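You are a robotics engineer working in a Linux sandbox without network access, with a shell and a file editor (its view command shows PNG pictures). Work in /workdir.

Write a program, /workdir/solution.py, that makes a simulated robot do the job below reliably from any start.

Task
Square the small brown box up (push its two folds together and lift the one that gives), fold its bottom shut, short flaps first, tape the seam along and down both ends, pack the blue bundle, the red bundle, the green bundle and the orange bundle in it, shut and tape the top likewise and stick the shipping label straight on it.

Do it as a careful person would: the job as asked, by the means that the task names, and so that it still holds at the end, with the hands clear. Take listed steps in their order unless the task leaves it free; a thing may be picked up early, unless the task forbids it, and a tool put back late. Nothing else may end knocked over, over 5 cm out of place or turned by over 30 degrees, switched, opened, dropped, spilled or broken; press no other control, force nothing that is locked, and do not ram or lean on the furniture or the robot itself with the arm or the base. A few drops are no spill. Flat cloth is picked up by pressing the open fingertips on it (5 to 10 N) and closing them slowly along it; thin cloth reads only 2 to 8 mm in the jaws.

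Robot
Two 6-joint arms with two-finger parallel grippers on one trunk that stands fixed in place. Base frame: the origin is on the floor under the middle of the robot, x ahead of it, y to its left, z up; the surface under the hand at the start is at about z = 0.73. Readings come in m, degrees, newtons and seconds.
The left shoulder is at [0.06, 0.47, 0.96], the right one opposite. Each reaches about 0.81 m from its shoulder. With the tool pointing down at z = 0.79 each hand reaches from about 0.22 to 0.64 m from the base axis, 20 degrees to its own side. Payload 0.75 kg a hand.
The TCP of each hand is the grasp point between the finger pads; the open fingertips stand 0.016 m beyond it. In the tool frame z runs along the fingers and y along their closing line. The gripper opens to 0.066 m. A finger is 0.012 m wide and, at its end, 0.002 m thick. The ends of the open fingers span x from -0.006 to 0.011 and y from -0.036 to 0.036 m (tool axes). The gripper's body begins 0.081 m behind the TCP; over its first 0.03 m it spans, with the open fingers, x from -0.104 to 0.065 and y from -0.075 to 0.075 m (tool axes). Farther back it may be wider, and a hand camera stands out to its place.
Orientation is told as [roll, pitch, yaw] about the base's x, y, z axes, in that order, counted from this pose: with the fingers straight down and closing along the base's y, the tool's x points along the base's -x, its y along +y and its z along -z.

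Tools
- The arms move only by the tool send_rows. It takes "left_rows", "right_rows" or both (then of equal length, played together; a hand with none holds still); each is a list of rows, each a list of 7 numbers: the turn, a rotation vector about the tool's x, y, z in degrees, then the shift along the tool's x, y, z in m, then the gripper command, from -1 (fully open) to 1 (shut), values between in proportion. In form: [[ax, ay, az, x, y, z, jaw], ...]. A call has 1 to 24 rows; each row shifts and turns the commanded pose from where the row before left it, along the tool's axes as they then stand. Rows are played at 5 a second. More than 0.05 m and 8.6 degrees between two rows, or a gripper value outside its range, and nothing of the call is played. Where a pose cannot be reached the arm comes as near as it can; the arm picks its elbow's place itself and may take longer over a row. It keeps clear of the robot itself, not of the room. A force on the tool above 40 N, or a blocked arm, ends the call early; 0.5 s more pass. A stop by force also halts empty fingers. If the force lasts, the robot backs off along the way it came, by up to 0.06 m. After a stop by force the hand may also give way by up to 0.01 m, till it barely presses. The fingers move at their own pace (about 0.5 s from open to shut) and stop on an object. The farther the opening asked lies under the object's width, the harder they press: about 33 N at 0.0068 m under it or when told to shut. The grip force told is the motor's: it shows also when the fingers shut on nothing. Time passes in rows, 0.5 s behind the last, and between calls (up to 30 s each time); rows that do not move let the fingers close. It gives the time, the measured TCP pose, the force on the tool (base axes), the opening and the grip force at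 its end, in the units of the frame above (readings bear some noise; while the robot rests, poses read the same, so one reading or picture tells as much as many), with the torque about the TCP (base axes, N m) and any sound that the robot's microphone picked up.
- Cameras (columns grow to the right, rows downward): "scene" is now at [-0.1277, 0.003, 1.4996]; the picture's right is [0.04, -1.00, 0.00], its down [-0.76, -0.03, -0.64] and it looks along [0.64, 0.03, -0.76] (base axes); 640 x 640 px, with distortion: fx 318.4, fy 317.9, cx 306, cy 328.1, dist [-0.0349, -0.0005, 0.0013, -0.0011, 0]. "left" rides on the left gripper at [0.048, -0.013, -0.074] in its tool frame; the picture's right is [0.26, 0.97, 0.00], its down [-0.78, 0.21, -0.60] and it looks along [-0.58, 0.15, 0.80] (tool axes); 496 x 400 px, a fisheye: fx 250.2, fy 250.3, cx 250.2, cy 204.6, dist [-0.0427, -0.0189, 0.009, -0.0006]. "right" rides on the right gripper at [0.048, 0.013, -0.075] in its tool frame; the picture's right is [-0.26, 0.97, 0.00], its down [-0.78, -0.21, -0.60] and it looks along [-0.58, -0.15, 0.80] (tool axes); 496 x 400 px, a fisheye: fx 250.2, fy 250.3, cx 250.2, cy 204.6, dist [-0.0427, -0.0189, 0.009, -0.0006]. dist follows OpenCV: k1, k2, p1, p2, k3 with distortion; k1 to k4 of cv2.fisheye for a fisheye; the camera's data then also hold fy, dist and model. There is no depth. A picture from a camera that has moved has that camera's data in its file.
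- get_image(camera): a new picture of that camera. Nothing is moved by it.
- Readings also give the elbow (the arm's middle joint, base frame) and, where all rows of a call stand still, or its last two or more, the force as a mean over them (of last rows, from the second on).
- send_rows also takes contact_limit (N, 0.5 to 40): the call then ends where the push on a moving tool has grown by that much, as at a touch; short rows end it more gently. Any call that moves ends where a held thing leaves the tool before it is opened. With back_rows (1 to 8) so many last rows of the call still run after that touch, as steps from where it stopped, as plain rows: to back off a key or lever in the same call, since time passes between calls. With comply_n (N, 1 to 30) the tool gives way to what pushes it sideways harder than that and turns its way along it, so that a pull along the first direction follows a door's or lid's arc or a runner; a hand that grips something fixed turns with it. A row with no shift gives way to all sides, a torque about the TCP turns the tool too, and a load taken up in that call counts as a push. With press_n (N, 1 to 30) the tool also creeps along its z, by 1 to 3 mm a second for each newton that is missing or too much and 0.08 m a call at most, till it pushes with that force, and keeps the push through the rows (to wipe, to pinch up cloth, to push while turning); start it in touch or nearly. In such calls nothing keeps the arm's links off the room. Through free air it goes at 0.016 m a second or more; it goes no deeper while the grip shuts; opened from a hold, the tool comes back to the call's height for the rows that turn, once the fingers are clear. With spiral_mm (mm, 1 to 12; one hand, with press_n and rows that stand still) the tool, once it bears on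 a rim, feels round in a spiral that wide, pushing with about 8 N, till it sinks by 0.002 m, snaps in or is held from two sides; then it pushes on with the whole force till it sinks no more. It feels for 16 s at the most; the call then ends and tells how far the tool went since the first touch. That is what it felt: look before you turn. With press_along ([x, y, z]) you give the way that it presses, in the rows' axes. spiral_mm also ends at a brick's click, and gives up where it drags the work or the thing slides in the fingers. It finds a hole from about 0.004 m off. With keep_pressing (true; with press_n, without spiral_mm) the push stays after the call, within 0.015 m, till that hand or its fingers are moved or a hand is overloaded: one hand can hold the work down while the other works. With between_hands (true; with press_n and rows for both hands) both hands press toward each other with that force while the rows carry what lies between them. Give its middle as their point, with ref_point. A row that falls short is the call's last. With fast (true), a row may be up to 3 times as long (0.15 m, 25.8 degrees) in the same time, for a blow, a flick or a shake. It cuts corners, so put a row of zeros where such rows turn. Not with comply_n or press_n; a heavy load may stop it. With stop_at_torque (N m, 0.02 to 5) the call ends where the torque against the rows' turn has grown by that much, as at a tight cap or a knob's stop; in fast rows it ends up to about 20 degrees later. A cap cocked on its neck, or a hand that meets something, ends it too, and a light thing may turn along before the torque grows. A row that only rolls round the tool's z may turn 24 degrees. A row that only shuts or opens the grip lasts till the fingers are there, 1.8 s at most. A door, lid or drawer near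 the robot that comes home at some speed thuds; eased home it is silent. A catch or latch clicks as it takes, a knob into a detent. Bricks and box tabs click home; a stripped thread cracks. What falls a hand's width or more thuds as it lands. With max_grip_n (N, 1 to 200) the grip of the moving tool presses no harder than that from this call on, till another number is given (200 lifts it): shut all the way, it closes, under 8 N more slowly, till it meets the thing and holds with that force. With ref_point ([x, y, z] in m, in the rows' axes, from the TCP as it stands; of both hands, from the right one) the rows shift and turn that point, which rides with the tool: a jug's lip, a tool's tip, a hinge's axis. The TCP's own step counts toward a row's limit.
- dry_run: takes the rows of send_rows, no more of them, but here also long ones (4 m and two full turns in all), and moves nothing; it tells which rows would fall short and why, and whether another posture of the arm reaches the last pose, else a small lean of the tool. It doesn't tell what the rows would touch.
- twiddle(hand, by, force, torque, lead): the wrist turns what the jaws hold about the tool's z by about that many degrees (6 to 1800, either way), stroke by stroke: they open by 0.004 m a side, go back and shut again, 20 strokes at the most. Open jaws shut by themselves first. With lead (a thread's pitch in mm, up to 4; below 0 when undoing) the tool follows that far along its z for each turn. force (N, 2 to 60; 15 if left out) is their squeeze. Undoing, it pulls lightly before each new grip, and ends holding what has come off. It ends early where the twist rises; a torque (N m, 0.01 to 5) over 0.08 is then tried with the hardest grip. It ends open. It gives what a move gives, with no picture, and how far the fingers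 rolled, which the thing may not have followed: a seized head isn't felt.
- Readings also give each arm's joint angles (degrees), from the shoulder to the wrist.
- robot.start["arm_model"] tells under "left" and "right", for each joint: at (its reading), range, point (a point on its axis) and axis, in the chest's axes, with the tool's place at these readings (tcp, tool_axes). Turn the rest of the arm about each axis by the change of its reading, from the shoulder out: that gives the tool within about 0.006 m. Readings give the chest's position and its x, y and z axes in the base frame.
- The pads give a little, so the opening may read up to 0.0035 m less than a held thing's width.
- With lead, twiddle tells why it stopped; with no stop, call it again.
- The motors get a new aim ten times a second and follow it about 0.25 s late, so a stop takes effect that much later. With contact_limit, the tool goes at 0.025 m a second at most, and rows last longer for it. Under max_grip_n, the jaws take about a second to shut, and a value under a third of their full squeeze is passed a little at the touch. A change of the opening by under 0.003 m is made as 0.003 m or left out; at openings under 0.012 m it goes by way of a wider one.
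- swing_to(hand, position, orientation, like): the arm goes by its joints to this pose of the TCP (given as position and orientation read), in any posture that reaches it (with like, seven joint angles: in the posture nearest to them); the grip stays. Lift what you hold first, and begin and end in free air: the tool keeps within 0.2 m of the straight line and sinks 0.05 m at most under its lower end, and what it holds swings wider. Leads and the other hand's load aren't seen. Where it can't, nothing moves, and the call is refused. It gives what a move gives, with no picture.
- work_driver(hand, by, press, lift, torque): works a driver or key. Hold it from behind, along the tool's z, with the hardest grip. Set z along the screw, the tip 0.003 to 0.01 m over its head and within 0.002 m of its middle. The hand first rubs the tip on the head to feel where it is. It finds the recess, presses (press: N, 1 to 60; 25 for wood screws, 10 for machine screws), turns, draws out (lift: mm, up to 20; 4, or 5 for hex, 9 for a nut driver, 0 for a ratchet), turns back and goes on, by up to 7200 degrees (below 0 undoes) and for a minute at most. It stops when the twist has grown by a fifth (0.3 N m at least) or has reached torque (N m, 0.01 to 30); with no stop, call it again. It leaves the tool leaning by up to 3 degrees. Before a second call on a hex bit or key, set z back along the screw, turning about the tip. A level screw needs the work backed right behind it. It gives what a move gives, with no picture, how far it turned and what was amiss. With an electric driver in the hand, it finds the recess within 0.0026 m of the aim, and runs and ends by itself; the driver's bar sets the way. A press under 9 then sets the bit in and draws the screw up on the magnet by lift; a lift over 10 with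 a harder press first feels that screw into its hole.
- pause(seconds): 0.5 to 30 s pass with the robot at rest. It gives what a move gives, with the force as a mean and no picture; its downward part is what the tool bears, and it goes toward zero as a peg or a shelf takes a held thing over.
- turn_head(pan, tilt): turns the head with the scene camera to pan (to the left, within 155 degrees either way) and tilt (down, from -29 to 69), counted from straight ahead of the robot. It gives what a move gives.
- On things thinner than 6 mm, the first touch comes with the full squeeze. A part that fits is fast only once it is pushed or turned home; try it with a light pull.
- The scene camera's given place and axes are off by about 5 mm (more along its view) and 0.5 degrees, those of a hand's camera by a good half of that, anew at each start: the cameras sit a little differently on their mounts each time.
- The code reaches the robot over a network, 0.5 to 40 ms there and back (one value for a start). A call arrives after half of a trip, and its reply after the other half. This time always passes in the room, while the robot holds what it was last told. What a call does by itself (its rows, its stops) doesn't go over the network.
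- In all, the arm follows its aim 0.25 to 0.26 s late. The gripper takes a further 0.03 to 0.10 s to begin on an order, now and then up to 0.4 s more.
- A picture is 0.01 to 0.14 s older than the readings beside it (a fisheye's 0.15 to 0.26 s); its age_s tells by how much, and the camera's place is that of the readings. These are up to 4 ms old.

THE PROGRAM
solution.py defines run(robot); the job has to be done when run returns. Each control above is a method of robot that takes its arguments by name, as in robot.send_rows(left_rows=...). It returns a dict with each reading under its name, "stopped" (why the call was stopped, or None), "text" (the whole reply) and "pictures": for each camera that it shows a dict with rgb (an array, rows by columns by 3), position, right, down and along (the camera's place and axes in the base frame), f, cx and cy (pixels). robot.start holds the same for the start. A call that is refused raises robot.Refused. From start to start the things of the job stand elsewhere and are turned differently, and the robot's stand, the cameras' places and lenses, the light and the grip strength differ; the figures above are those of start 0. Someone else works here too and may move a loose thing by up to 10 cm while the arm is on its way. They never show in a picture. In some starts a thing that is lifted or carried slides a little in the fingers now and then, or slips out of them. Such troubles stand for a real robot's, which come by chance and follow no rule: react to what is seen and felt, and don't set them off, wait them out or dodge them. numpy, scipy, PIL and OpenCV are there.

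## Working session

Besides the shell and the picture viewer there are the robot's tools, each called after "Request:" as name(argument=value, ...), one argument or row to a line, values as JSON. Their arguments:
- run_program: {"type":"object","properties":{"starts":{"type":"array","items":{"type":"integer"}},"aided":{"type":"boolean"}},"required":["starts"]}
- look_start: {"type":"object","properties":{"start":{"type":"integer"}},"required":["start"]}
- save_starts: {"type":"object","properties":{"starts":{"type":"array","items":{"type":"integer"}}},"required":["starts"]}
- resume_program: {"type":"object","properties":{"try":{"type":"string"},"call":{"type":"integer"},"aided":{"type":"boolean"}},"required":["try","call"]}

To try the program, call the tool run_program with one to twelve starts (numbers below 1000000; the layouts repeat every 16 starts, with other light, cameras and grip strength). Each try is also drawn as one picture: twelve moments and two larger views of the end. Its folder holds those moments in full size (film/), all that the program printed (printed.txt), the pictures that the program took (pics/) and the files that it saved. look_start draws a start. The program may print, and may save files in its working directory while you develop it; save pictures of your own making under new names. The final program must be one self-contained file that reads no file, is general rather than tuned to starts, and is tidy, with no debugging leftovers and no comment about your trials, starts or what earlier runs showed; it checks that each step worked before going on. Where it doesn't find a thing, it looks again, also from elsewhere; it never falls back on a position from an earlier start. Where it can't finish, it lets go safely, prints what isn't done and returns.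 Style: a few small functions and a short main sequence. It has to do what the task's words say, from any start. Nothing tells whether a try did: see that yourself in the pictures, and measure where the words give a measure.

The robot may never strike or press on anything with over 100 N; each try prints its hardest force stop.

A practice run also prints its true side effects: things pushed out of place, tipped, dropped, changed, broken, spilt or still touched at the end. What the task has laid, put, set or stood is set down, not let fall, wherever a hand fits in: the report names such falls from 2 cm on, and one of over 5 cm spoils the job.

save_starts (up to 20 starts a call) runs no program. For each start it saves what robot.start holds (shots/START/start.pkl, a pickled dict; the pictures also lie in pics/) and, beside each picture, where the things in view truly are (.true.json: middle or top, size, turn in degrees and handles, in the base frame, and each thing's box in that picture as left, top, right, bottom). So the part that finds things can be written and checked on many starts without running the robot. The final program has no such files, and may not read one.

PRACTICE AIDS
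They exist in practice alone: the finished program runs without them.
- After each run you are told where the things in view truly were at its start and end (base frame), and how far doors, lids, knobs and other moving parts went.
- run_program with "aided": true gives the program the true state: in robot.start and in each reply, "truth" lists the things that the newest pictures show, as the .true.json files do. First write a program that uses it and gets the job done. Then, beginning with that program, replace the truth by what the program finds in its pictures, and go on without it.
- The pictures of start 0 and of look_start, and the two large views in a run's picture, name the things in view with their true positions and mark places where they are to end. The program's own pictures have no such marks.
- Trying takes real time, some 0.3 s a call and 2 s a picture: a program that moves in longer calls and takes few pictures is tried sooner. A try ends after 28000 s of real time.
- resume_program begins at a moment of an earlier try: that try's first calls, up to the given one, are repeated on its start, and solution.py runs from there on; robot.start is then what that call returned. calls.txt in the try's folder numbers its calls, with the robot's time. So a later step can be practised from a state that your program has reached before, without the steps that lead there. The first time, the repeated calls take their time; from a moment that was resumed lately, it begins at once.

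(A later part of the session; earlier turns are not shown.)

```bash
cd /workdir; cat dev/vision.py dev/find.py
```

```text
def ramp(value, low, high):
    return np.clip((value - low) / (high - low), 0, 1)


def warm(r, g, b):
    hue = (g - b) / np.maximum(r - b, 1)
    return (r - b) / (r + 120) * ramp(hue, 0.15, 0.3) * ramp(hue, 1.3, 1.05) * (1 + ramp(g, 225, 255))


LIKENESS = {
    "card": lambda r, g, b: ramp(warm(r, g, b), 0.08, 0.36),
    "orange": lambda r, g, b: ramp(warm(r, g, b), 0.2, 0.48),
    "red": lambda r, g, b: ramp((r - 2 * g + b) / (r + 20), 0.05, 0.45) * (r > b),
    "green": lambda r, g, b: ramp((g - r) / (g + 20), -0.03, 0.2) * (g > b),
    "blue": lambda r, g, b: ramp((b - r) / (b + 20), 0.0, 0.35),
    "white": lambda r, g, b: ramp(cv2.morphologyEx(g, cv2.MORPH_CLOSE, np.ones((5, 5))), 90, 255),
}


class View:
    """A picture with its camera."""

    def __init__(self, name, shot):
        self.name, self.fisheye, self.dist = name, shot["model"] == "fisheye", np.array(shot["dist"], float)
        self.tone, self.maps = cv2.GaussianBlur(shot["rgb"].astype(np.float32), (0, 0), 0.7), {}
        self.focus, self.centre = np.array([shot["f"], shot["fy"]]), np.array([shot["cx"], shot["cy"]])
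        self.T = pose(shot["position"], aim(shot["along"], x=shot["right"]))

    def like(self, colour):
        if colour not in self.maps:
            self.maps[colour] = LIKENESS[colour](*cv2.split(self.tone + 1)).astype(np.float32)
        return self.maps[colour]

    def pixels(self, points, T=None):
        c, k = at(inv(self.T if T is None else T), points), self.dist
        x, y, off = c[..., 0], c[..., 1], np.hypot(c[..., 0], c[..., 1]) + 1e-12
        if self.fisheye:
            t = np.minimum(np.arctan2(off, c[..., 2]), 1.45)
            s = t * np.polyval([*k[3::-1], 1], t * t) / off
            return np.stack([x * s, y * s], -1) * self.focus + self.centre
        u, v = np.array([x, y]) / np.maximum(c[..., 2], 0.5 * off)
        r = u * u + v * v
        s = np.polyval([k[4], k[1], k[0], 1], r) + 2 * (k[2] * v + k[3] * u)
        return np.stack([u * s + k[3] * r, v * s + k[2] * r], -1) * self.focus + self.centre

    def sample(self, image, points):
        return sample(image, self.pixels(points))


def sample(image, pixels):
    """The image's values at these places; naught outside of it."""
    flat = pixels.reshape(-1, 2).astype(np.float32)
    grid = np.vstack([flat, np.zeros((-len(flat) % 512, 2), np.float32)]).reshape(-1, 512, 2)
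    out = cv2.remap(image, grid, None, cv2.INTER_LINEAR).reshape((-1,) + image.shape[2:])
    return out[:len(flat)].reshape(pixels.shape[:-1] + image.shape[2:])


def placed(T, blocks):
    """Shapes are lists of blocks, each a pose and three half sizes."""
    return [(T @ B, half) for B, half in blocks]


def depths(blocks, eye, rays):
    """How far each ray goes till it meets a block."""
    nearest = np.full(len(rays), np.inf)
    for B, half in blocks:
        o, d = at(inv(B), eye), rays @ B[:3, :3] + 1e-12
        middle, reach = (-o / d).T, np.abs(half / d).T
        enter, leave = (middle - reach).max(axis=0), (middle + reach).min(axis=0)
        nearest = np.where((enter < leave) & (enter > 0), np.minimum(nearest, enter), nearest)
    return nearest


def spots(blocks, index, local):
    T = np.array([B for B, _ in blocks])[index]
    return np.einsum("nij,nj->ni", T[:, :3, :3], local) + T[:, :3, 3]


def ribs(blocks, step):
    """Points along the blocks' edges: the block, the place in it, and the edge's direction."""
    index, local, run = [], [], []
    for i, (B, half) in enumerate(blocks):
        for axis in range(3):
            count = int(2 * half[axis] / step + 0.5)
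            if count:
                local.append(np.roll(corners((np.arange(count) + 0.5) * 2 / count - 1, (-1, 1), (-1, 1)), axis, axis=1) * half)
                index += [i] * 4 * count
                run += [B[:3, axis]] * 4 * count
    return np.array(index), np.vstack(local), np.array(run)


def outline(blocks, eye, others=(), step=0.01):
    """The points of the blocks' outline as seen from the eye, each with the direction out of it."""
    index, local, run = ribs(blocks, step)
    rays = spots(blocks, index, local) - eye
    far = np.linalg.norm(rays, axis=1)
    rays, side = rays / far[:, None], np.cross(run, rays)
    side /= np.linalg.norm(side, axis=1, keepdims=True) + 1e-9
    a, b = (depths(blocks, eye, rays + k * side) for k in (3e-4, -3e-4))
    side *= np.where(np.isinf(a), 1, -1)[:, None]
    keep = (np.isinf(a) != np.isinf(b)) & (np.abs(np.minimum(a, b) - far) < 0.01)
    index, local, side, rays, far = (v[keep] for v in (index, local, side, rays, far))
    keep = np.isinf(depths(blocks, eye, rays + 0.015 * side)) & (depths(others, eye, rays + 0.01 * side) > far)
    return index[keep], local[keep], side[keep]


def edges(view, T, colour, blocks, others, reach):
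    """Where, within reach (pixels) of the blocks' outline, the picture steps from the thing's colour to another."""
    index, local, side = outline(blocks, T[:3, 3], others)
    if not len(index):
        return (index, local, local[:, :2], local[:, :2]), 0
    points = spots(blocks, index, local)
    px = view.pixels(points, T)
    normal = view.pixels(points + 0.001 * side, T) - px
    normal /= np.linalg.norm(normal, axis=1, keepdims=True) + 1e-9
    offsets = np.arange(-reach - 5, reach + 5.1, 0.5)
    line = px[:, None] + offsets[:, None] * normal[:, None]
    like, tone = sample(view.like(colour), line), sample(view.tone, line)
    step = convolve1d(like, np.r_[-np.ones(8), 0, np.ones(8)] / 8, axis=1)
    change = np.linalg.norm(np.gradient(tone, axis=1), axis=2)
    score = np.maximum(step, 0) * change * np.exp(-(offsets / reach) ** 2)
    rows, k = np.arange(len(px)), score[:, 10:-10].argmax(axis=1) + 10
    around = k[:, None] + np.arange(-4, 5)
    weights = change[rows[:, None], around] ** 2 + 1e-9
    target = px + normal * ((offsets[around] * weights).sum(axis=1) / weights.sum(axis=1))[:, None]
    inner, outer = tone[rows, k - 7].max(axis=1), tone[rows, k + 7].max(axis=1)
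    shown = (inner > 45) & ((outer > (10 if colour == "white" else 0.6 * inner)) | (np.ptp(tone[rows, k + 7], axis=1) > 10 + 0.3 * outer))
    keep = shown & (step[rows, k] > 0.15)
    return (index[keep], local[keep], normal[keep], target[keep]), shown.sum()


def fit(model, guess, spread, views, colour, reaches, others=(), cameras=None):
    """Adjusts a model's numbers till its outline lies on the pictures' edges; also tells what share of it does."""
    names = sorted({view.name for view in views})
    count, cameras = len(guess), cameras or (lambda p: [view.T for view in views])
    guess, spread = np.r_[guess, [0.4] * len(names)], np.r_[spread, [0.5] * len(names)]
    p = guess

    def misses(p):
        blocks, bleed = model(p[:count]), dict(zip(names, p[count:]))
        return np.concatenate([((view.pixels(spots(blocks, index, local), T) - target) * normal).sum(axis=1) - bleed[view.name]
                               for view, T, (index, local, normal, target) in zip(views, cameras(p[:count]), found)])
    for reach in reaches:
        blocks = model(p[:count])
        found, shown = zip(*(edges(view, T, colour, blocks, others, reach) for view, T in zip(views, cameras(p[:count]))))
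        r = misses(p)
        J = np.column_stack([(misses(p + 0.01 * d) - r) / 0.01 for d in np.diag(spread)])
        for _ in range(3):
            w = 1 / (1 + (4 * r / reach) ** 2) / (0.5 * reach) ** 2
            p = p - spread * np.linalg.solve(J.T @ (w[:, None] * J) + np.eye(len(p)), J.T @ (w * r) + (p - guess) / spread)
            r = misses(p)
    slack = np.concatenate([np.full(len(index), 2.0 if view.fisheye else 1.0) for view, (index, *_) in zip(views, found)])
    return p[:count], np.exp(-(r / slack) ** 2).sum() / max(sum(shown), 25)


def slid(T, x, y, turn):
    """T, shifted on the table and turned about the upright through it."""
    return pose(T[:3, 3] + [x, y, 0], rot(Z, turn) @ T[:3, :3])


def search(view, colour, blocks, T, reach, turn, step):
    """Where near T, on a grid, the blocks' outline parts their colour from the rest best."""
    ticks = np.arange(-int(reach / step), int(reach / step) + 1) * step
    shifts, like, best = corners(ticks, ticks, 0), cv2.blur(view.like(colour), (3, 3)), (-np.inf, T)
    for angle in np.arange(-turn, turn + 1, 6):
        shape = placed(slid(T, 0, 0, angle), blocks)
        index, local, side = outline(shape, view.T[:3, 3], step=2.5 * step)
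        points = spots(shape, index, local) + shifts[:, None]
        score = np.tanh(5 * (view.sample(like, points - step * side) - view.sample(like, points + step * side))).mean(axis=1)
        if score.max() > best[0]:
            best = score.max(), slid(T, *shifts[score.argmax(), :2], angle)
    return best[1]


def place_of(views, colour, blocks, T, reach, turn, step):
    """The pose of a thing that rests on the table near T, and how well it fits."""
    T = search(views[0], colour, blocks, T, reach, turn, step)
    p, share = fit(lambda p: placed(slid(T, *p), blocks), [0, 0, 0], [0.02, 0.02, 8], views, colour, (8, 5, 3, 2))
    return slid(T, *p), share


TABLE, CARD, FLAP = 0.73, 0.0035, 0.082
HALF, HINGE = np.array([0.11, 0.0825]), (0.057, 0.061)
SHORT, LONG = 0, 1
LID, FOLD = HINGE[LONG] + CARD / 2, HALF.sum()
BUNDLE = np.array([0.147, 0.037, 0.1])
COLOURS = ("blue", "red", "green", "orange")
LABEL = [(pose(), np.array([0.057, 0.038, 0.0003]))]
FEEDER = [(pose([0.028, 0, -0.0375]), np.array([0.061, 0.06, 0.0375]))] + LABEL
HANDLE = [(pose([-0.09, -0.017, 0]), np.array([0.063, *half])) for half in ((0.0105, 0.011), (0.0055, 0.016))]
HUB = [(pose([0.04, 0.01, 0.025], rot(Z, a)), np.array([0.037, 0.0066, 0.001])) for a in range(0, 180, 20)]
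GUN = HANDLE + [(pose([0.04, 0.01, 0]), np.array([0.052, 0.052, 0.029])), (pose([0.075, -0.035, 0]), np.array([0.079, 0.028, 0.029]))]
SURVEY = np.array([[-4, -29, 142, 64, 60, 48], [54, 11, 88, 0, 49, -30], [76, 22, 70, -24, 94, 33], [8, 31, 57, 30, 107, -42], PARKED], float)
OVER_BUNDLES = np.array([[-11, -2, 100, 30, 79, -102], [30, 23, 65, -9, 95, -60], [49, 36, 43, -27, 113, 128], PARKED], float)


def panels(opening, upper, lower):
    """The box's walls and flaps as blocks in its own frame."""
    slant, blocks = rot(Z, opening) @ X, []
    for i, (kind, side) in enumerate(((SHORT, 1), (SHORT, -1), (LONG, 1), (LONG, -1))):
        run, centre = ((slant, HALF[0] * X), (-X, HALF[1] * slant))[kind]
        R = aim(Z, y=side * np.cross(run, Z))
        middle = side * centre + R[:, 1] * CARD / 2
        blocks.append((pose(middle, R), np.array([HALF[1 - kind], CARD / 2, HINGE[kind]])))
        for end, flaps in ((1, upper), (-1, lower)):
            F = R @ rot(X, end * flaps[i])
            blocks.append((pose(middle + end * (HINGE[kind] * Z + FLAP / 2 * F[:, 2]), F), np.array([HALF[1 - kind] - 0.002, CARD / 2, FLAP / 2])))
    return blocks


class Box:
    """The box at rest on the table: the angle between its walls and those of its flaps, in the order +x, -x, +y, -y.

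    Its x runs along the seam to the left, its z through the upper end, which faces the robot while the box lies."""

    def __init__(self, T, opening=90.0, upper=(0,) * 4, lower=(0,) * 4):
        self.opening, self.upper, self.lower = opening, np.array(upper, float), np.array(lower, float)
        self.shape = panels(opening, self.upper, self.lower)
        self.T = shifted(T, (TABLE - min(B[2, 3] - np.abs(B[2, :3]) @ half for B, half in placed(T, self.shape))) * Z)
        self.blocks = placed(self.T, self.shape)

    def but(self, **changes):
        return Box(**{"T": self.T, "opening": self.opening, "upper": self.upper, "lower": self.lower, **changes})


def lying(x, y, az=90):
    return pose([x, y, TABLE], rot(Z, az) @ rot(X, -90))


def look(rig, *cameras):
    rig.call("pause", seconds=0.5)
    views = [View(name, rig.call("get_image", camera=name)["pictures"][name]) for name in cameras]
    for view in views:
        if view.name in HANDS:
            view.q = rig.joints(view.name)
            view.T = rig.pose(view.name) @ rig.mount.setdefault(view.name, inv(rig.reading(view.name)) @ view.T)
        else:
            view.T = rig.mount.setdefault(view.name, view.T)
    return views


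def survey(rig, h, stations):
    arm, views = rig.arm[h], []
    for q in stations:
        rig.travel(h, arm.solve(arm.aloft(arm.true(q)), q))
        views += look(rig, h)
    return views


def twist(v):
    return pose(v[:3], turned(np.radians(v[3:])))


def find_box(views, box, reach=0.12, turn=24):
    """The box as it is seen round about where it is thought to be, and what share of its outline fits."""
    def adjusted(T):
        def changed(p):
            return Box(slid(T, *p[:3]), box.opening + p[3], box.upper + p[4:], box.lower)
        spread = [0.02, 0.02, 8] + [1e-3 if box.opening < 5 else 5] * 5
        p, share = fit(lambda p: changed(p).blocks, np.zeros(8), spread, views, "card", (8, 5, 3, 2))
        return changed(p), share
    return max(map(adjusted, (box.T, search(views[0], "card", box.shape, box.T, reach, turn, 0.012))), key=lambda found: found[1])


def calibrate(rig, views, box):
    """Finds the joints' offsets and the cameras' places from pictures of the flat box, and corrects the views."""
    def settings(p):
        return {"scene": (None, rig.mount["scene"] @ twist(p[3:9])), "left": (p[9:15], rig.mount["left"] @ twist(p[15:21])),
                "right": (p[21:27], rig.mount["right"] @ twist(p[27:33]))}

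    def cameras(p):
        now = settings(p)
        return [links(v.name, v.q + now[v.name][0])[2] @ now[v.name][1] if v.name in HANDS else now[v.name][1] for v in views]
    spread = [0.02, 0.02, 4] + [0.004, 0.004, 0.007, 0.5, 0.5, 0.5] + 2 * [1.5, 0.6, 0.6, 4, 3, 4, 0.003, 0.003, 0.003, 0.3, 0.3, 0.3]
    p, share = fit(lambda p: placed(slid(box.T, *p[:3]), box.shape), np.zeros(33), spread, views, "card", (30, 20, 10, 5, 3, 2), cameras=cameras)
    print('   calibrated', round(share, 2))
    require(share >= 0.55, "the flat box was not found")
    for view, T in zip(views, cameras(p)):
        view.T = T
    for name, (offset, mount) in settings(p).items():
        rig.mount[name] = mount
        if name in HANDS:
            rig.arm[name].correct(offset)
    return box.but(T=slid(box.T, *p[:3]))


def plan(z, cell):
    """A level grid over the table's left half."""
    x, y = np.meshgrid(np.arange(0.15, 0.85, cell), np.arange(-0.1, 0.7, cell), indexing="ij")
    return np.dstack([x, y, np.full(x.shape, z)])


def table_corner(view):
    """The x of the table's near edge and the y of its left edge."""
    grid = plan(TABLE, 0.004)
    grey = view.sample(view.tone[..., 1], grid)
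    top = grey > 0.72 * np.percentile(grey[20:, :120], 70)
    near = grid[np.argmax(top[:, 40:125], axis=0), 0, 0]
    left = grid[0, -1 - np.argmax(top[45:160, ::-1], axis=1), 1]
    return np.median(near), np.median(left)


def wires(views):
    """How much of the bindings' fine dark pattern the views show at the height of the bundles' tops."""
    grid, found, told = plan(TABLE + BUNDLE[2], 0.002), 0, 0.1
    for view in views:
        tone = view.sample(view.tone, grid)
        grey = tone.max(axis=2)
        paper = cv2.morphologyEx(grey, cv2.MORPH_CLOSE, np.ones((5, 5)))
        seen = view.sample(cv2.erode(cv2.dilate(view.tone.max(axis=2), np.ones((9, 9))), np.ones((13, 13))), grid) > 80
        trust = seen * ((view.T[2, 3] - grid[..., 2]) / np.linalg.norm(grid - view.T[:3, 3], axis=2)) ** 3
        found = found + trust * ramp((paper - grey) / (paper + 20), 0.01, 0.12) * ramp(tone.min(axis=2) / (grey + 1), 0.65, 0.8) * (paper > 90)
        told = told + trust
    return (found / told).astype(np.float32)


def frame(half, step):
    """Points just inside of a rectangle and just outside of it."""
    ticks = np.array([[a, b] for t in np.linspace(-0.85, 0.85, 5) for a, b in ((t, 1), (t, -1), (1, t), (-1, t))])
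    return np.array([ticks * (half - step), ticks * (half + step)])


def likely_bundles(views, pattern, middle, reach, turns, step):
    """For each colour the best score on a grid of poses, and that pose."""
    ticks = np.arange(-reach, reach + step / 2, step)
    places, pattern = middle + corners(ticks, ticks, 0), cv2.GaussianBlur(pattern, (0, 0), step / 0.004)
    colours = [np.dstack([view.like(colour) for colour in COLOURS]) for view in views]
    face = np.insert(frame(BUNDLE[::2] / 2, max(step, 0.004)), 1, 0, axis=2)
    rows, rim = corners(np.linspace(-0.07, 0.07, 15), (-0.012, 0, 0.012), 0), np.insert(frame(BUNDLE[:2] / 2, 0.003 + step / 2)[1], 2, 0, axis=1)
    scores = []
    for R in (rot(Z, turn) for turn in turns):
        on, off = (sample(pattern, ((places[:, None] + p @ R.T)[..., 1::-1] - [-0.1, 0.15]) / 0.002).mean(axis=1) for p in (rows, rim))
        covers = 0
        for view, like in zip(views, colours):
            near = places + np.sign((view.T[:3, 3] - places) @ R[:, 1])[:, None] * R[:, 1] * BUNDLE[1] / 2
            covers = covers + np.tanh(3 * -np.diff(view.sample(like, near[:, None, None] + face @ R.T), axis=1)[:, 0]).mean(axis=1)
        scores.append((0.15 + on - 0.7 * off)[:, None] * np.maximum(covers / len(views) + 0.05, 0))
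    best = [np.unravel_index(s.argmax(), s.shape) + (s.max(),) for s in np.moveaxis(scores, 2, 0)]
    return {colour: (pose(places[j], rot(Z, turns[i])), score) for colour, (i, j, score) in zip(COLOURS, best)}


def bundle_near(views, pattern, colour, T):
    for reach, turn, step in ((0.02, 3, 0.004), (0.0045, 1, 0.0015)):
        T, score = likely_bundles(views, pattern, T[:3, 3], reach, heading(T) + turn * np.arange(-4, 5), step)[colour]
    return T, score


def find_bundles(views, colours):
    """The poses of these bundles, where they stand on the table, each with its score."""
    pattern = wires(views)
    rough = likely_bundles(views, pattern, np.array([0.5, 0.3, TABLE + BUNDLE[2] / 2]), 0.3, np.arange(0, 180, 12), 0.012)
    return {colour: bundle_near(views, pattern, colour, rough[colour][0]) for colour in colours}


def find_label(views, near=None):
    """The label on its feeder; its x points from the free end to the other."""
    return place_of(views, "white", LABEL, *((pose([0.48, -0.32, 0.805]), 0.2, 42) if near is None else (near, 0.12, 24)), 0.008)


def find_gun(views, near=None):
    return place_of(views, "red", HANDLE + HUB, *((pose([0.46, -0.45, 0.759]), 0.2, 60) if near is None else (near, 0.12, 30)), 0.008)
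```

```bash
cd /workdir; cat dev/s1.py
```

```text
def tip(p, R, aside=0.0):
    """The tool with the end of its fingers at p; with aside, of the finger that stands so far along its y."""
    return pose(np.asarray(p, float) - R @ [0.003, aside, 0.016], R)


def leaning(toward, deg):
    """The fingers' direction when the hand leans this far from upright toward a level direction."""
    return -unit(toward) * np.sin(np.radians(deg)) - Z * np.cos(np.radians(deg))


def jaw_for(opening):
    return float(np.clip(1 - opening / 0.033, -1, 1))


def near(A, B, shift, turn):
    return np.all(np.less(gap(A, B), [shift, turn]))


def easiest(h, ways, enough=14):
    """The first of these ways that leaves the arm's joints enough room, or else the roomiest."""
    tried = []
    for way in ways:
        tried.append((branch(h, way)[0], way))
        if tried[-1][0] >= enough:
            break
    return max(tried, key=lambda t: t[0])[1]


def park(rig, *hands):
    for h in hands or HANDS:
        rig.travel(h, PARKED)


def rise(rig, height, *hands):
    rig.relax(*hands)
    rig.move(speed=0.08, **{h: rig.arm[h].drawn_in(shifted(rig.goal(h), height * Z)) for h in hands})


def seek(rig, what, finder, **stations):
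    """What the finder sees in the scene picture or, failing that, in the hands' pictures from these stations as well."""
    found, share = finder(look(rig, "scene"))
    if what != 'box': print('   seek', what, round(share, 2))
    if share < 0.5:
        views = [view for h, postures in stations.items() for view in survey(rig, h, postures)] + look(rig, "scene")
        found, share = max((finder(views[i:] + views[:i]) for i in range(len(views))), key=lambda found: found[1])
    require(share >= 0.35, f"the {what} was not found")
    return found


def expect(seen, **changes):
    """Notes a state in which the box may be found next."""
    seen.likely.append(seen.box.but(**changes))


def locate(rig, seen):
    """Finds the box, as it was or in one of the states expected."""
    def finder(views):
        found = [find_box(views, box) for box in [seen.box] + seen.likely]
        print('   locate', rig.n, [(round(float(s), 2), round(b.opening), b.upper.round().astype(int).tolist()) for b, s in found])
        return max(found, key=lambda found: found[1])
    park(rig)
    seen.box, seen.likely = seek(rig, "box", finder, left=SURVEY[::4], right=SURVEY[::4]), []
    for arm in rig.arm.values():
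        arm.clear = max(0.965, rim(seen.box.blocks)[:, 2].max() + 0.03)
    return seen.box


def reach_for_box(rig, seen, planner):
    """Brings the hands to the beginning of their ways round the box; anew if it is moved meanwhile."""
    for _ in range(3):
        ways = planner(seen.box.T)
        for h, way in ways.items():
            rig.enter(h, way)
        rig.settle(*ways)
        box, share = find_box(look(rig, "scene"), seen.box)
        if share < 0.5 or near(box.T, seen.box.T, 0.008, 4):
            return ways
        locate(rig, seen)
    raise Failed("the box does not stay in its place")


def take_bearings(rig, seen):
    """Calibrates arms and cameras on the flat box and finds the things of the job."""
    for h in HANDS:
        rig.swing(h, PARKED)
    rig.grip(left=-1, right=-1)
    rig.call("turn_head", pan=0, tilt=52)
    views = look(rig, "scene")
    seen.box = find_box(views, seen.box, 0.2, 42)[0]
    views += survey(rig, "left", SURVEY) + survey(rig, "right", SURVEY)
    require(near(find_box(look(rig, "scene"), seen.box)[0].T, seen.box.T, 0.003, 1), "the box was moved")
    seen.box, seen.table = calibrate(rig, views, seen.box), table_corner(views[0])
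    seen.label, seen.gun = seek(rig, "label", find_label, right=SURVEY), seek(rig, "tape gun", find_gun, right=SURVEY)
    survey_bundles(rig, seen, COLOURS, views[1:1 + len(SURVEY)])


def survey_bundles(rig, seen, colours, views=()):
    views = [*views, *survey(rig, "left", OVER_BUNDLES), *look(rig, "scene")]
    found = find_bundles(views, colours)
    print('   bundles', rig.n, {c: round(float(s), 3) for c, (T, s) in found.items()})
    for colour, (T, score) in found.items():
        require(score > 0.02, f"the {colour} bundle was not found")
        seen.bundles[colour] = T


def rim(blocks):
    return spots(blocks, *ribs(blocks, 0.025)[:2])


def spacing(points, blocks):
    """The least level distance from the points to upright blocks; below naught inside of one."""
    least = np.full(points.shape[:-2], 1.0)
    for B, half in blocks:
        d = np.abs(at(inv(B), points)[..., :2]) - half[:2]
        least = np.minimum(least, (np.linalg.norm(np.maximum(d, 0), axis=-1) + np.minimum(d.max(axis=-1), 0)).min(axis=-1))
    return least


def level(T):
    """An upright frame on the table under the box, with y along the box's x."""
    return pose([*T[:2, 3], TABLE], rot(Z, heading(T) - 90))


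BUNDLE_GRIP = pose([-0.008, 0, 0.05], aim(leaning(X, 14), x=X))


def grasp_way(T):
    """The left hand's way down on a standing bundle; for a far one the hand leans toward its shoulder."""
    def way(turn, roll):
        B = slid(T, 0, 0, turn)
        G = B @ BUNDLE_GRIP
        G = pose(G[:3, 3], rot(B[:3, 0], roll * np.sign(B[:3, 1] @ (T[:3, 3] - shoulder("left")))) @ G[:3, :3])
        return [G @ pose([0, 0, -0.06]), G, shifted(G, 0.03 * Z)]
    turns = sorted((0, 180), key=lambda turn: slid(T, 0, 0, turn)[:3, 0] @ (T[:3, 3] - shoulder("left") + 0.2 * Y))
    return easiest("left", (way(turn, roll) for roll in (0, 8, 16, 24) for turn in turns))


def take_bundle(rig, seen, colour):
    """Grips a bundle from above."""
    for _ in range(3):
        rig.grip(left=jaw_for(0.06))
        way = grasp_way(seen.bundles[colour])
        rig.enter("left", way)
        views = look(rig, "left", "scene")
        T, score = bundle_near(views, wires(views), colour, seen.bundles[colour])
        if score > 0.02 and near(T, seen.bundles[colour], 0.015, 8):
            rig.settle("left")
            rig.move(speed=0.06, left=way[1])
            rig.grip(left=1)
            if 0.031 < rig.opening("left") < 0.044:
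                return note_bundle(rig, seen.bundles[colour], inv(seen.bundles[colour]) @ way[1])
            release(rig, "left")
        survey_bundles(rig, seen, list(seen.bundles))
    raise Failed(f"the {colour} bundle could not be taken")


def note_bundle(rig, home, grip):
    rig.arm["left"].held = at(inv(grip), rim([(pose(), BUNDLE / 2)]))
    rig.arm["left"].home = [shifted(home, height * Z) @ grip for height in (0.03, 0)]
    return grip


def release(rig, h):
    """Opens the hand by a little and draws it back."""
    rig.relax(h)
    rig.grip(**{h: jaw_for(rig.opening(h) + 0.014)})
    rig.arm[h].held, rig.arm[h].home = np.zeros((0, 3)), None
    rig.move(speed=0.06, **{h: rig.arm[h].drawn_in(rig.goal(h) @ pose(-0.04 * Z))})


def put_back(rig, h):
    """Sets what the hand carries down where it was taken."""
    way = rig.arm[h].home
    rig.enter(h, way)
    rig.move(speed=0.1, **{h: way[-2]})
    rig.settle(h)
    rig.move(speed=0.04, **{h: shifted(way[-1], -0.002 * Z)})
    release(rig, h)


def free_spot(seen, colour, kept_clear):
    """The nearest free place for a bundle, and how high it has to be lifted on the straight way there."""
    T, (front, left) = seen.bundles[colour], seen.table
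    others = [(B, BUNDLE / 2) for name, B in seen.bundles.items() if name != colour]
    shifts, spots = corners(np.arange(0.28, 0.63, 0.01), np.arange(0.1, left - 0.03, 0.01), T[2, 3]) - T[:3, 3], []
    for turn in (0, 15, -15, 30, -30, 60, -60, 90):
        way = [rim([(slid(T, 0, 0, s * turn), BUNDLE * [0.5, 0.5, 0.1])]) + s * shifts[:, None] for s in np.linspace(0, 1, 6)]
        room = [spacing(points, others + [(level(seen.box.T), [0.143, FOLD])]) for points in way]
        lifts = np.where(np.min(room, axis=0) < min(room[0][0] - 0.001, 0.012), 0.12, 0.008)
        lack = np.sum(np.maximum([0.032 - spacing(way[-1], others), 0.015 - room[-1], 0.003 - spacing(way[-1], kept_clear),
                                  front - 0.02 - way[-1][..., 0].min(axis=1), way[-1][..., 1].max(axis=1) - left - 0.02,
                                  np.linalg.norm((T[:3, 3] + shifts - shoulder("left"))[:, :2], axis=1) - 0.56], 0), axis=0)
        cost = np.linalg.norm(shifts, axis=1) + abs(turn) / 1000 + 2 * lifts + 50 * lack
        spots.append((cost.min(), slid(T, *shifts[cost.argmin(), :2], turn), lifts[cost.argmin()]))
    return min(spots, key=lambda spot: spot[0])[1:]


def move_aside(rig, seen, colour, kept_clear):
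    if near(free_spot(seen, colour, kept_clear)[0], seen.bundles[colour], 0.005, 5):
        return
    grip = take_bundle(rig, seen, colour)
    T, (goal, lift) = seen.bundles[colour], free_spot(seen, colour, kept_clear)
    rig.arm["left"].load = 2.5 * Z
    rig.move(speed=0.08, left=[shifted(B, lift * Z) @ grip for B in (T, blend(T, goal, 0.5), goal)])
    rig.settle("left")
    rig.relax("left")
    seen.bundles[colour] = goal
    rig.move(speed=0.05, left=goal @ grip)
    release(rig, "left")


HOOK = -0.025


def squaring_room(T):
    """The room that the flat box and the hands at its folds need."""
    return placed(level(T), [(pose(), [0.155, FOLD + 0.012]), (pose([0, FOLD, 0]), [0.1, 0.103]), (pose([HOOK + 0.005, 0.03, 0]), [0.04, FOLD + 0.105])])


def drag(rig, seen, goal):
    """Slides the flat box over the table under the fingertips."""
    def planner(T):
        holds = {h: tip([0, -0.1 * SIDE[h], 0.011], rot(X, 12 * SIDE[h]) @ DOWN) for h in HANDS}
        places = [shifted(level(T), 0.05 * Z)] + [blend(level(T), level(goal), s) for s in (0, 0.5, 1)]
        return {h: [P @ holds[h] for P in places] for h in HANDS}
    rig.grip(left=1, right=1)
    ways = reach_for_box(rig, seen, planner)
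    for h, way in ways.items():
        rig.arm[h].load = -5 * Z
    rig.move(speed=0.05, **{h: way[1] for h, way in ways.items()})
    for h, way in ways.items():
        rig.arm[h].load = -5 * Z + 2 * unit(way[3][:3, 3] - way[1][:3, 3])
    rig.move(**{h: way[1] for h, way in ways.items()})
    rig.move(speed=0.05, spin=15, **{h: way[2:] for h, way in ways.items()})
    rise(rig, 0.05, *HANDS)


def make_room(rig, seen):
    """Sets bundles aside and slides the flat box till the hands have room at both folds."""
    for _ in range(5):
        feeder = rim(placed(seen.label, FEEDER))
        goal = next(T for T in (lying(0.4, y) for y in np.arange(-0.08, 0.3, 0.005)) if spacing(feeder, squaring_room(T)) > 0.008)
        room = squaring_room(goal) + [(pose([0.4, 0, 0]), [0.2, 0.17])]
        for colour in sorted(seen.bundles, key=lambda colour: -seen.bundles[colour][1, 3]):
            if spacing(rim([(seen.bundles[colour], BUNDLE / 2)]), room) < 0:
                move_aside(rig, seen, colour, room)
        if near(level(locate(rig, seen).T), level(goal), 0.01, 2.5):
            return
        drag(rig, seen, goal)
    raise Failed("no room could be made round the box")


OPENING = ((0, 12, 28), (0, 25, 28), (2, 25, 28), (6, 25, 28), (11, 23, 28), (16, 21, 28), (22, 18, 28), (30, 14, 28), (40, 10, 28),
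           (50, 7, 30), (60, 5, 34), (70, 4, 39), (80, 3, 42))


def at_folds(flat, angle, heights, roll=28, spare=0.0):
    """The left hand's shut tips against the fold that stays down, the right hand's outer pad on the one that rises."""
    cos, last, sin = *np.cos(np.radians([angle, min(angle, 80)])), np.sin(np.radians(angle))
    left = [HOOK, FOLD - 2 * HALF[1] * (1 - last) + spare, heights["left"] + 0.008 * sin]
    right = [HOOK, 2 * HALF[1] * (last - cos) - FOLD - spare, heights["right"] + 2 * HALF[1] * sin]
    return {"left": flat @ tip(left, rot(X, -roll) @ DOWN, -0.002), "right": flat @ tip(right, rot(X, 14) @ DOWN, -0.033)}


def lift_fold(rig, flat, heights, steps):
    """Pushes the folds together while the right one is led along its arc; tells how far apart they are then."""
    for angle, force, roll in steps:
        for h in HANDS:
            rig.arm[h].load = force * SIDE[h] * flat[:3, :3] @ rot(X, -0.4 * angle) @ Y
        rig.move(speed=0.03, **at_folds(flat, angle, heights, roll))
    return np.linalg.norm(at(rig.pose("left"), [0, -0.002, 0.016]) - at(rig.pose("right"), [0, -0.033, 0.016]))


def hook_folds(rig, seen, height):
    """Feels for the table beside the folds and sets the fingers against them; tells the heights to work at."""
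    def beside(T, z):
        return at_folds(level(T), 0, dict.fromkeys(HANDS, z), spare=0.01)
    rig.grip(left=1, right=-1)
    reach_for_box(rig, seen, lambda T: {h: [beside(T, z)[h] for z in (0.04, 0)] for h in HANDS})
    rig.move(speed=0.03, **beside(seen.box.T, -0.005))
    heights = {h: rig.pose(h)[2, 3] - T[2, 3] + (height if h == "right" else -0.001) for h, T in beside(seen.box.T, 0).items()}
    rig.move(speed=0.03, **at_folds(level(seen.box.T), 0, heights, spare=0.006))
    rig.settle("right", within=0.001)
    rig.move(speed=0.02, **at_folds(level(seen.box.T), 0, heights, spare=-0.002))
    return heights


def square_up(rig, seen):
    """Pushes the folds together, lifts the one that gives and bends the box past square, so that it stays open."""
    if seen.box.opening > 60:
        return
    for height in (0.0108, 0.012, 0.0095, 0.013):
        make_room(rig, seen)
        heights, flat = hook_folds(rig, seen, height), level(seen.box.T)
        if 0.012 < lift_fold(rig, flat, heights, OPENING[:2]) - lift_fold(rig, flat, heights, OPENING[2:9]) < 0.045:
            break
        lift_fold(rig, flat, heights, [(angle, 8, roll) for angle, _, roll in OPENING[8::-2]])
        rig.relax(*HANDS)
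        rig.move(speed=0.04, **at_folds(flat, 0, heights, spare=0.012))
    else:
        raise Failed("the box does not open")
    expect(seen, T=shifted(seen.box.T, flat[:3, 1] * (2 * HALF[1] * np.cos(np.radians(80)) - HALF[1])), opening=90)
    lift_fold(rig, flat, heights, OPENING[9:])
    rig.relax(*HANDS)
    heights["right"] -= 0.021
    shear = [at_folds(flat, angle, heights)["right"] for angle in (82, 90, 100, 110, 120, 130)]
    rig.move(speed=0.03, right=shear[0])
    rig.move(speed=0.04, left=shifted(rig.goal("left"), 0.025 * Y + 0.005 * Z))
    park(rig, "left")
    rig.move(speed=0.05, right=shear[1:])
    rig.call("pause", seconds=8)
    rig.move(speed=0.05, right=shear[:0:-1])
    rise(rig, 0.05, "right")
    require(locate(rig, seen).opening > 60, "the box does not stay open")
```

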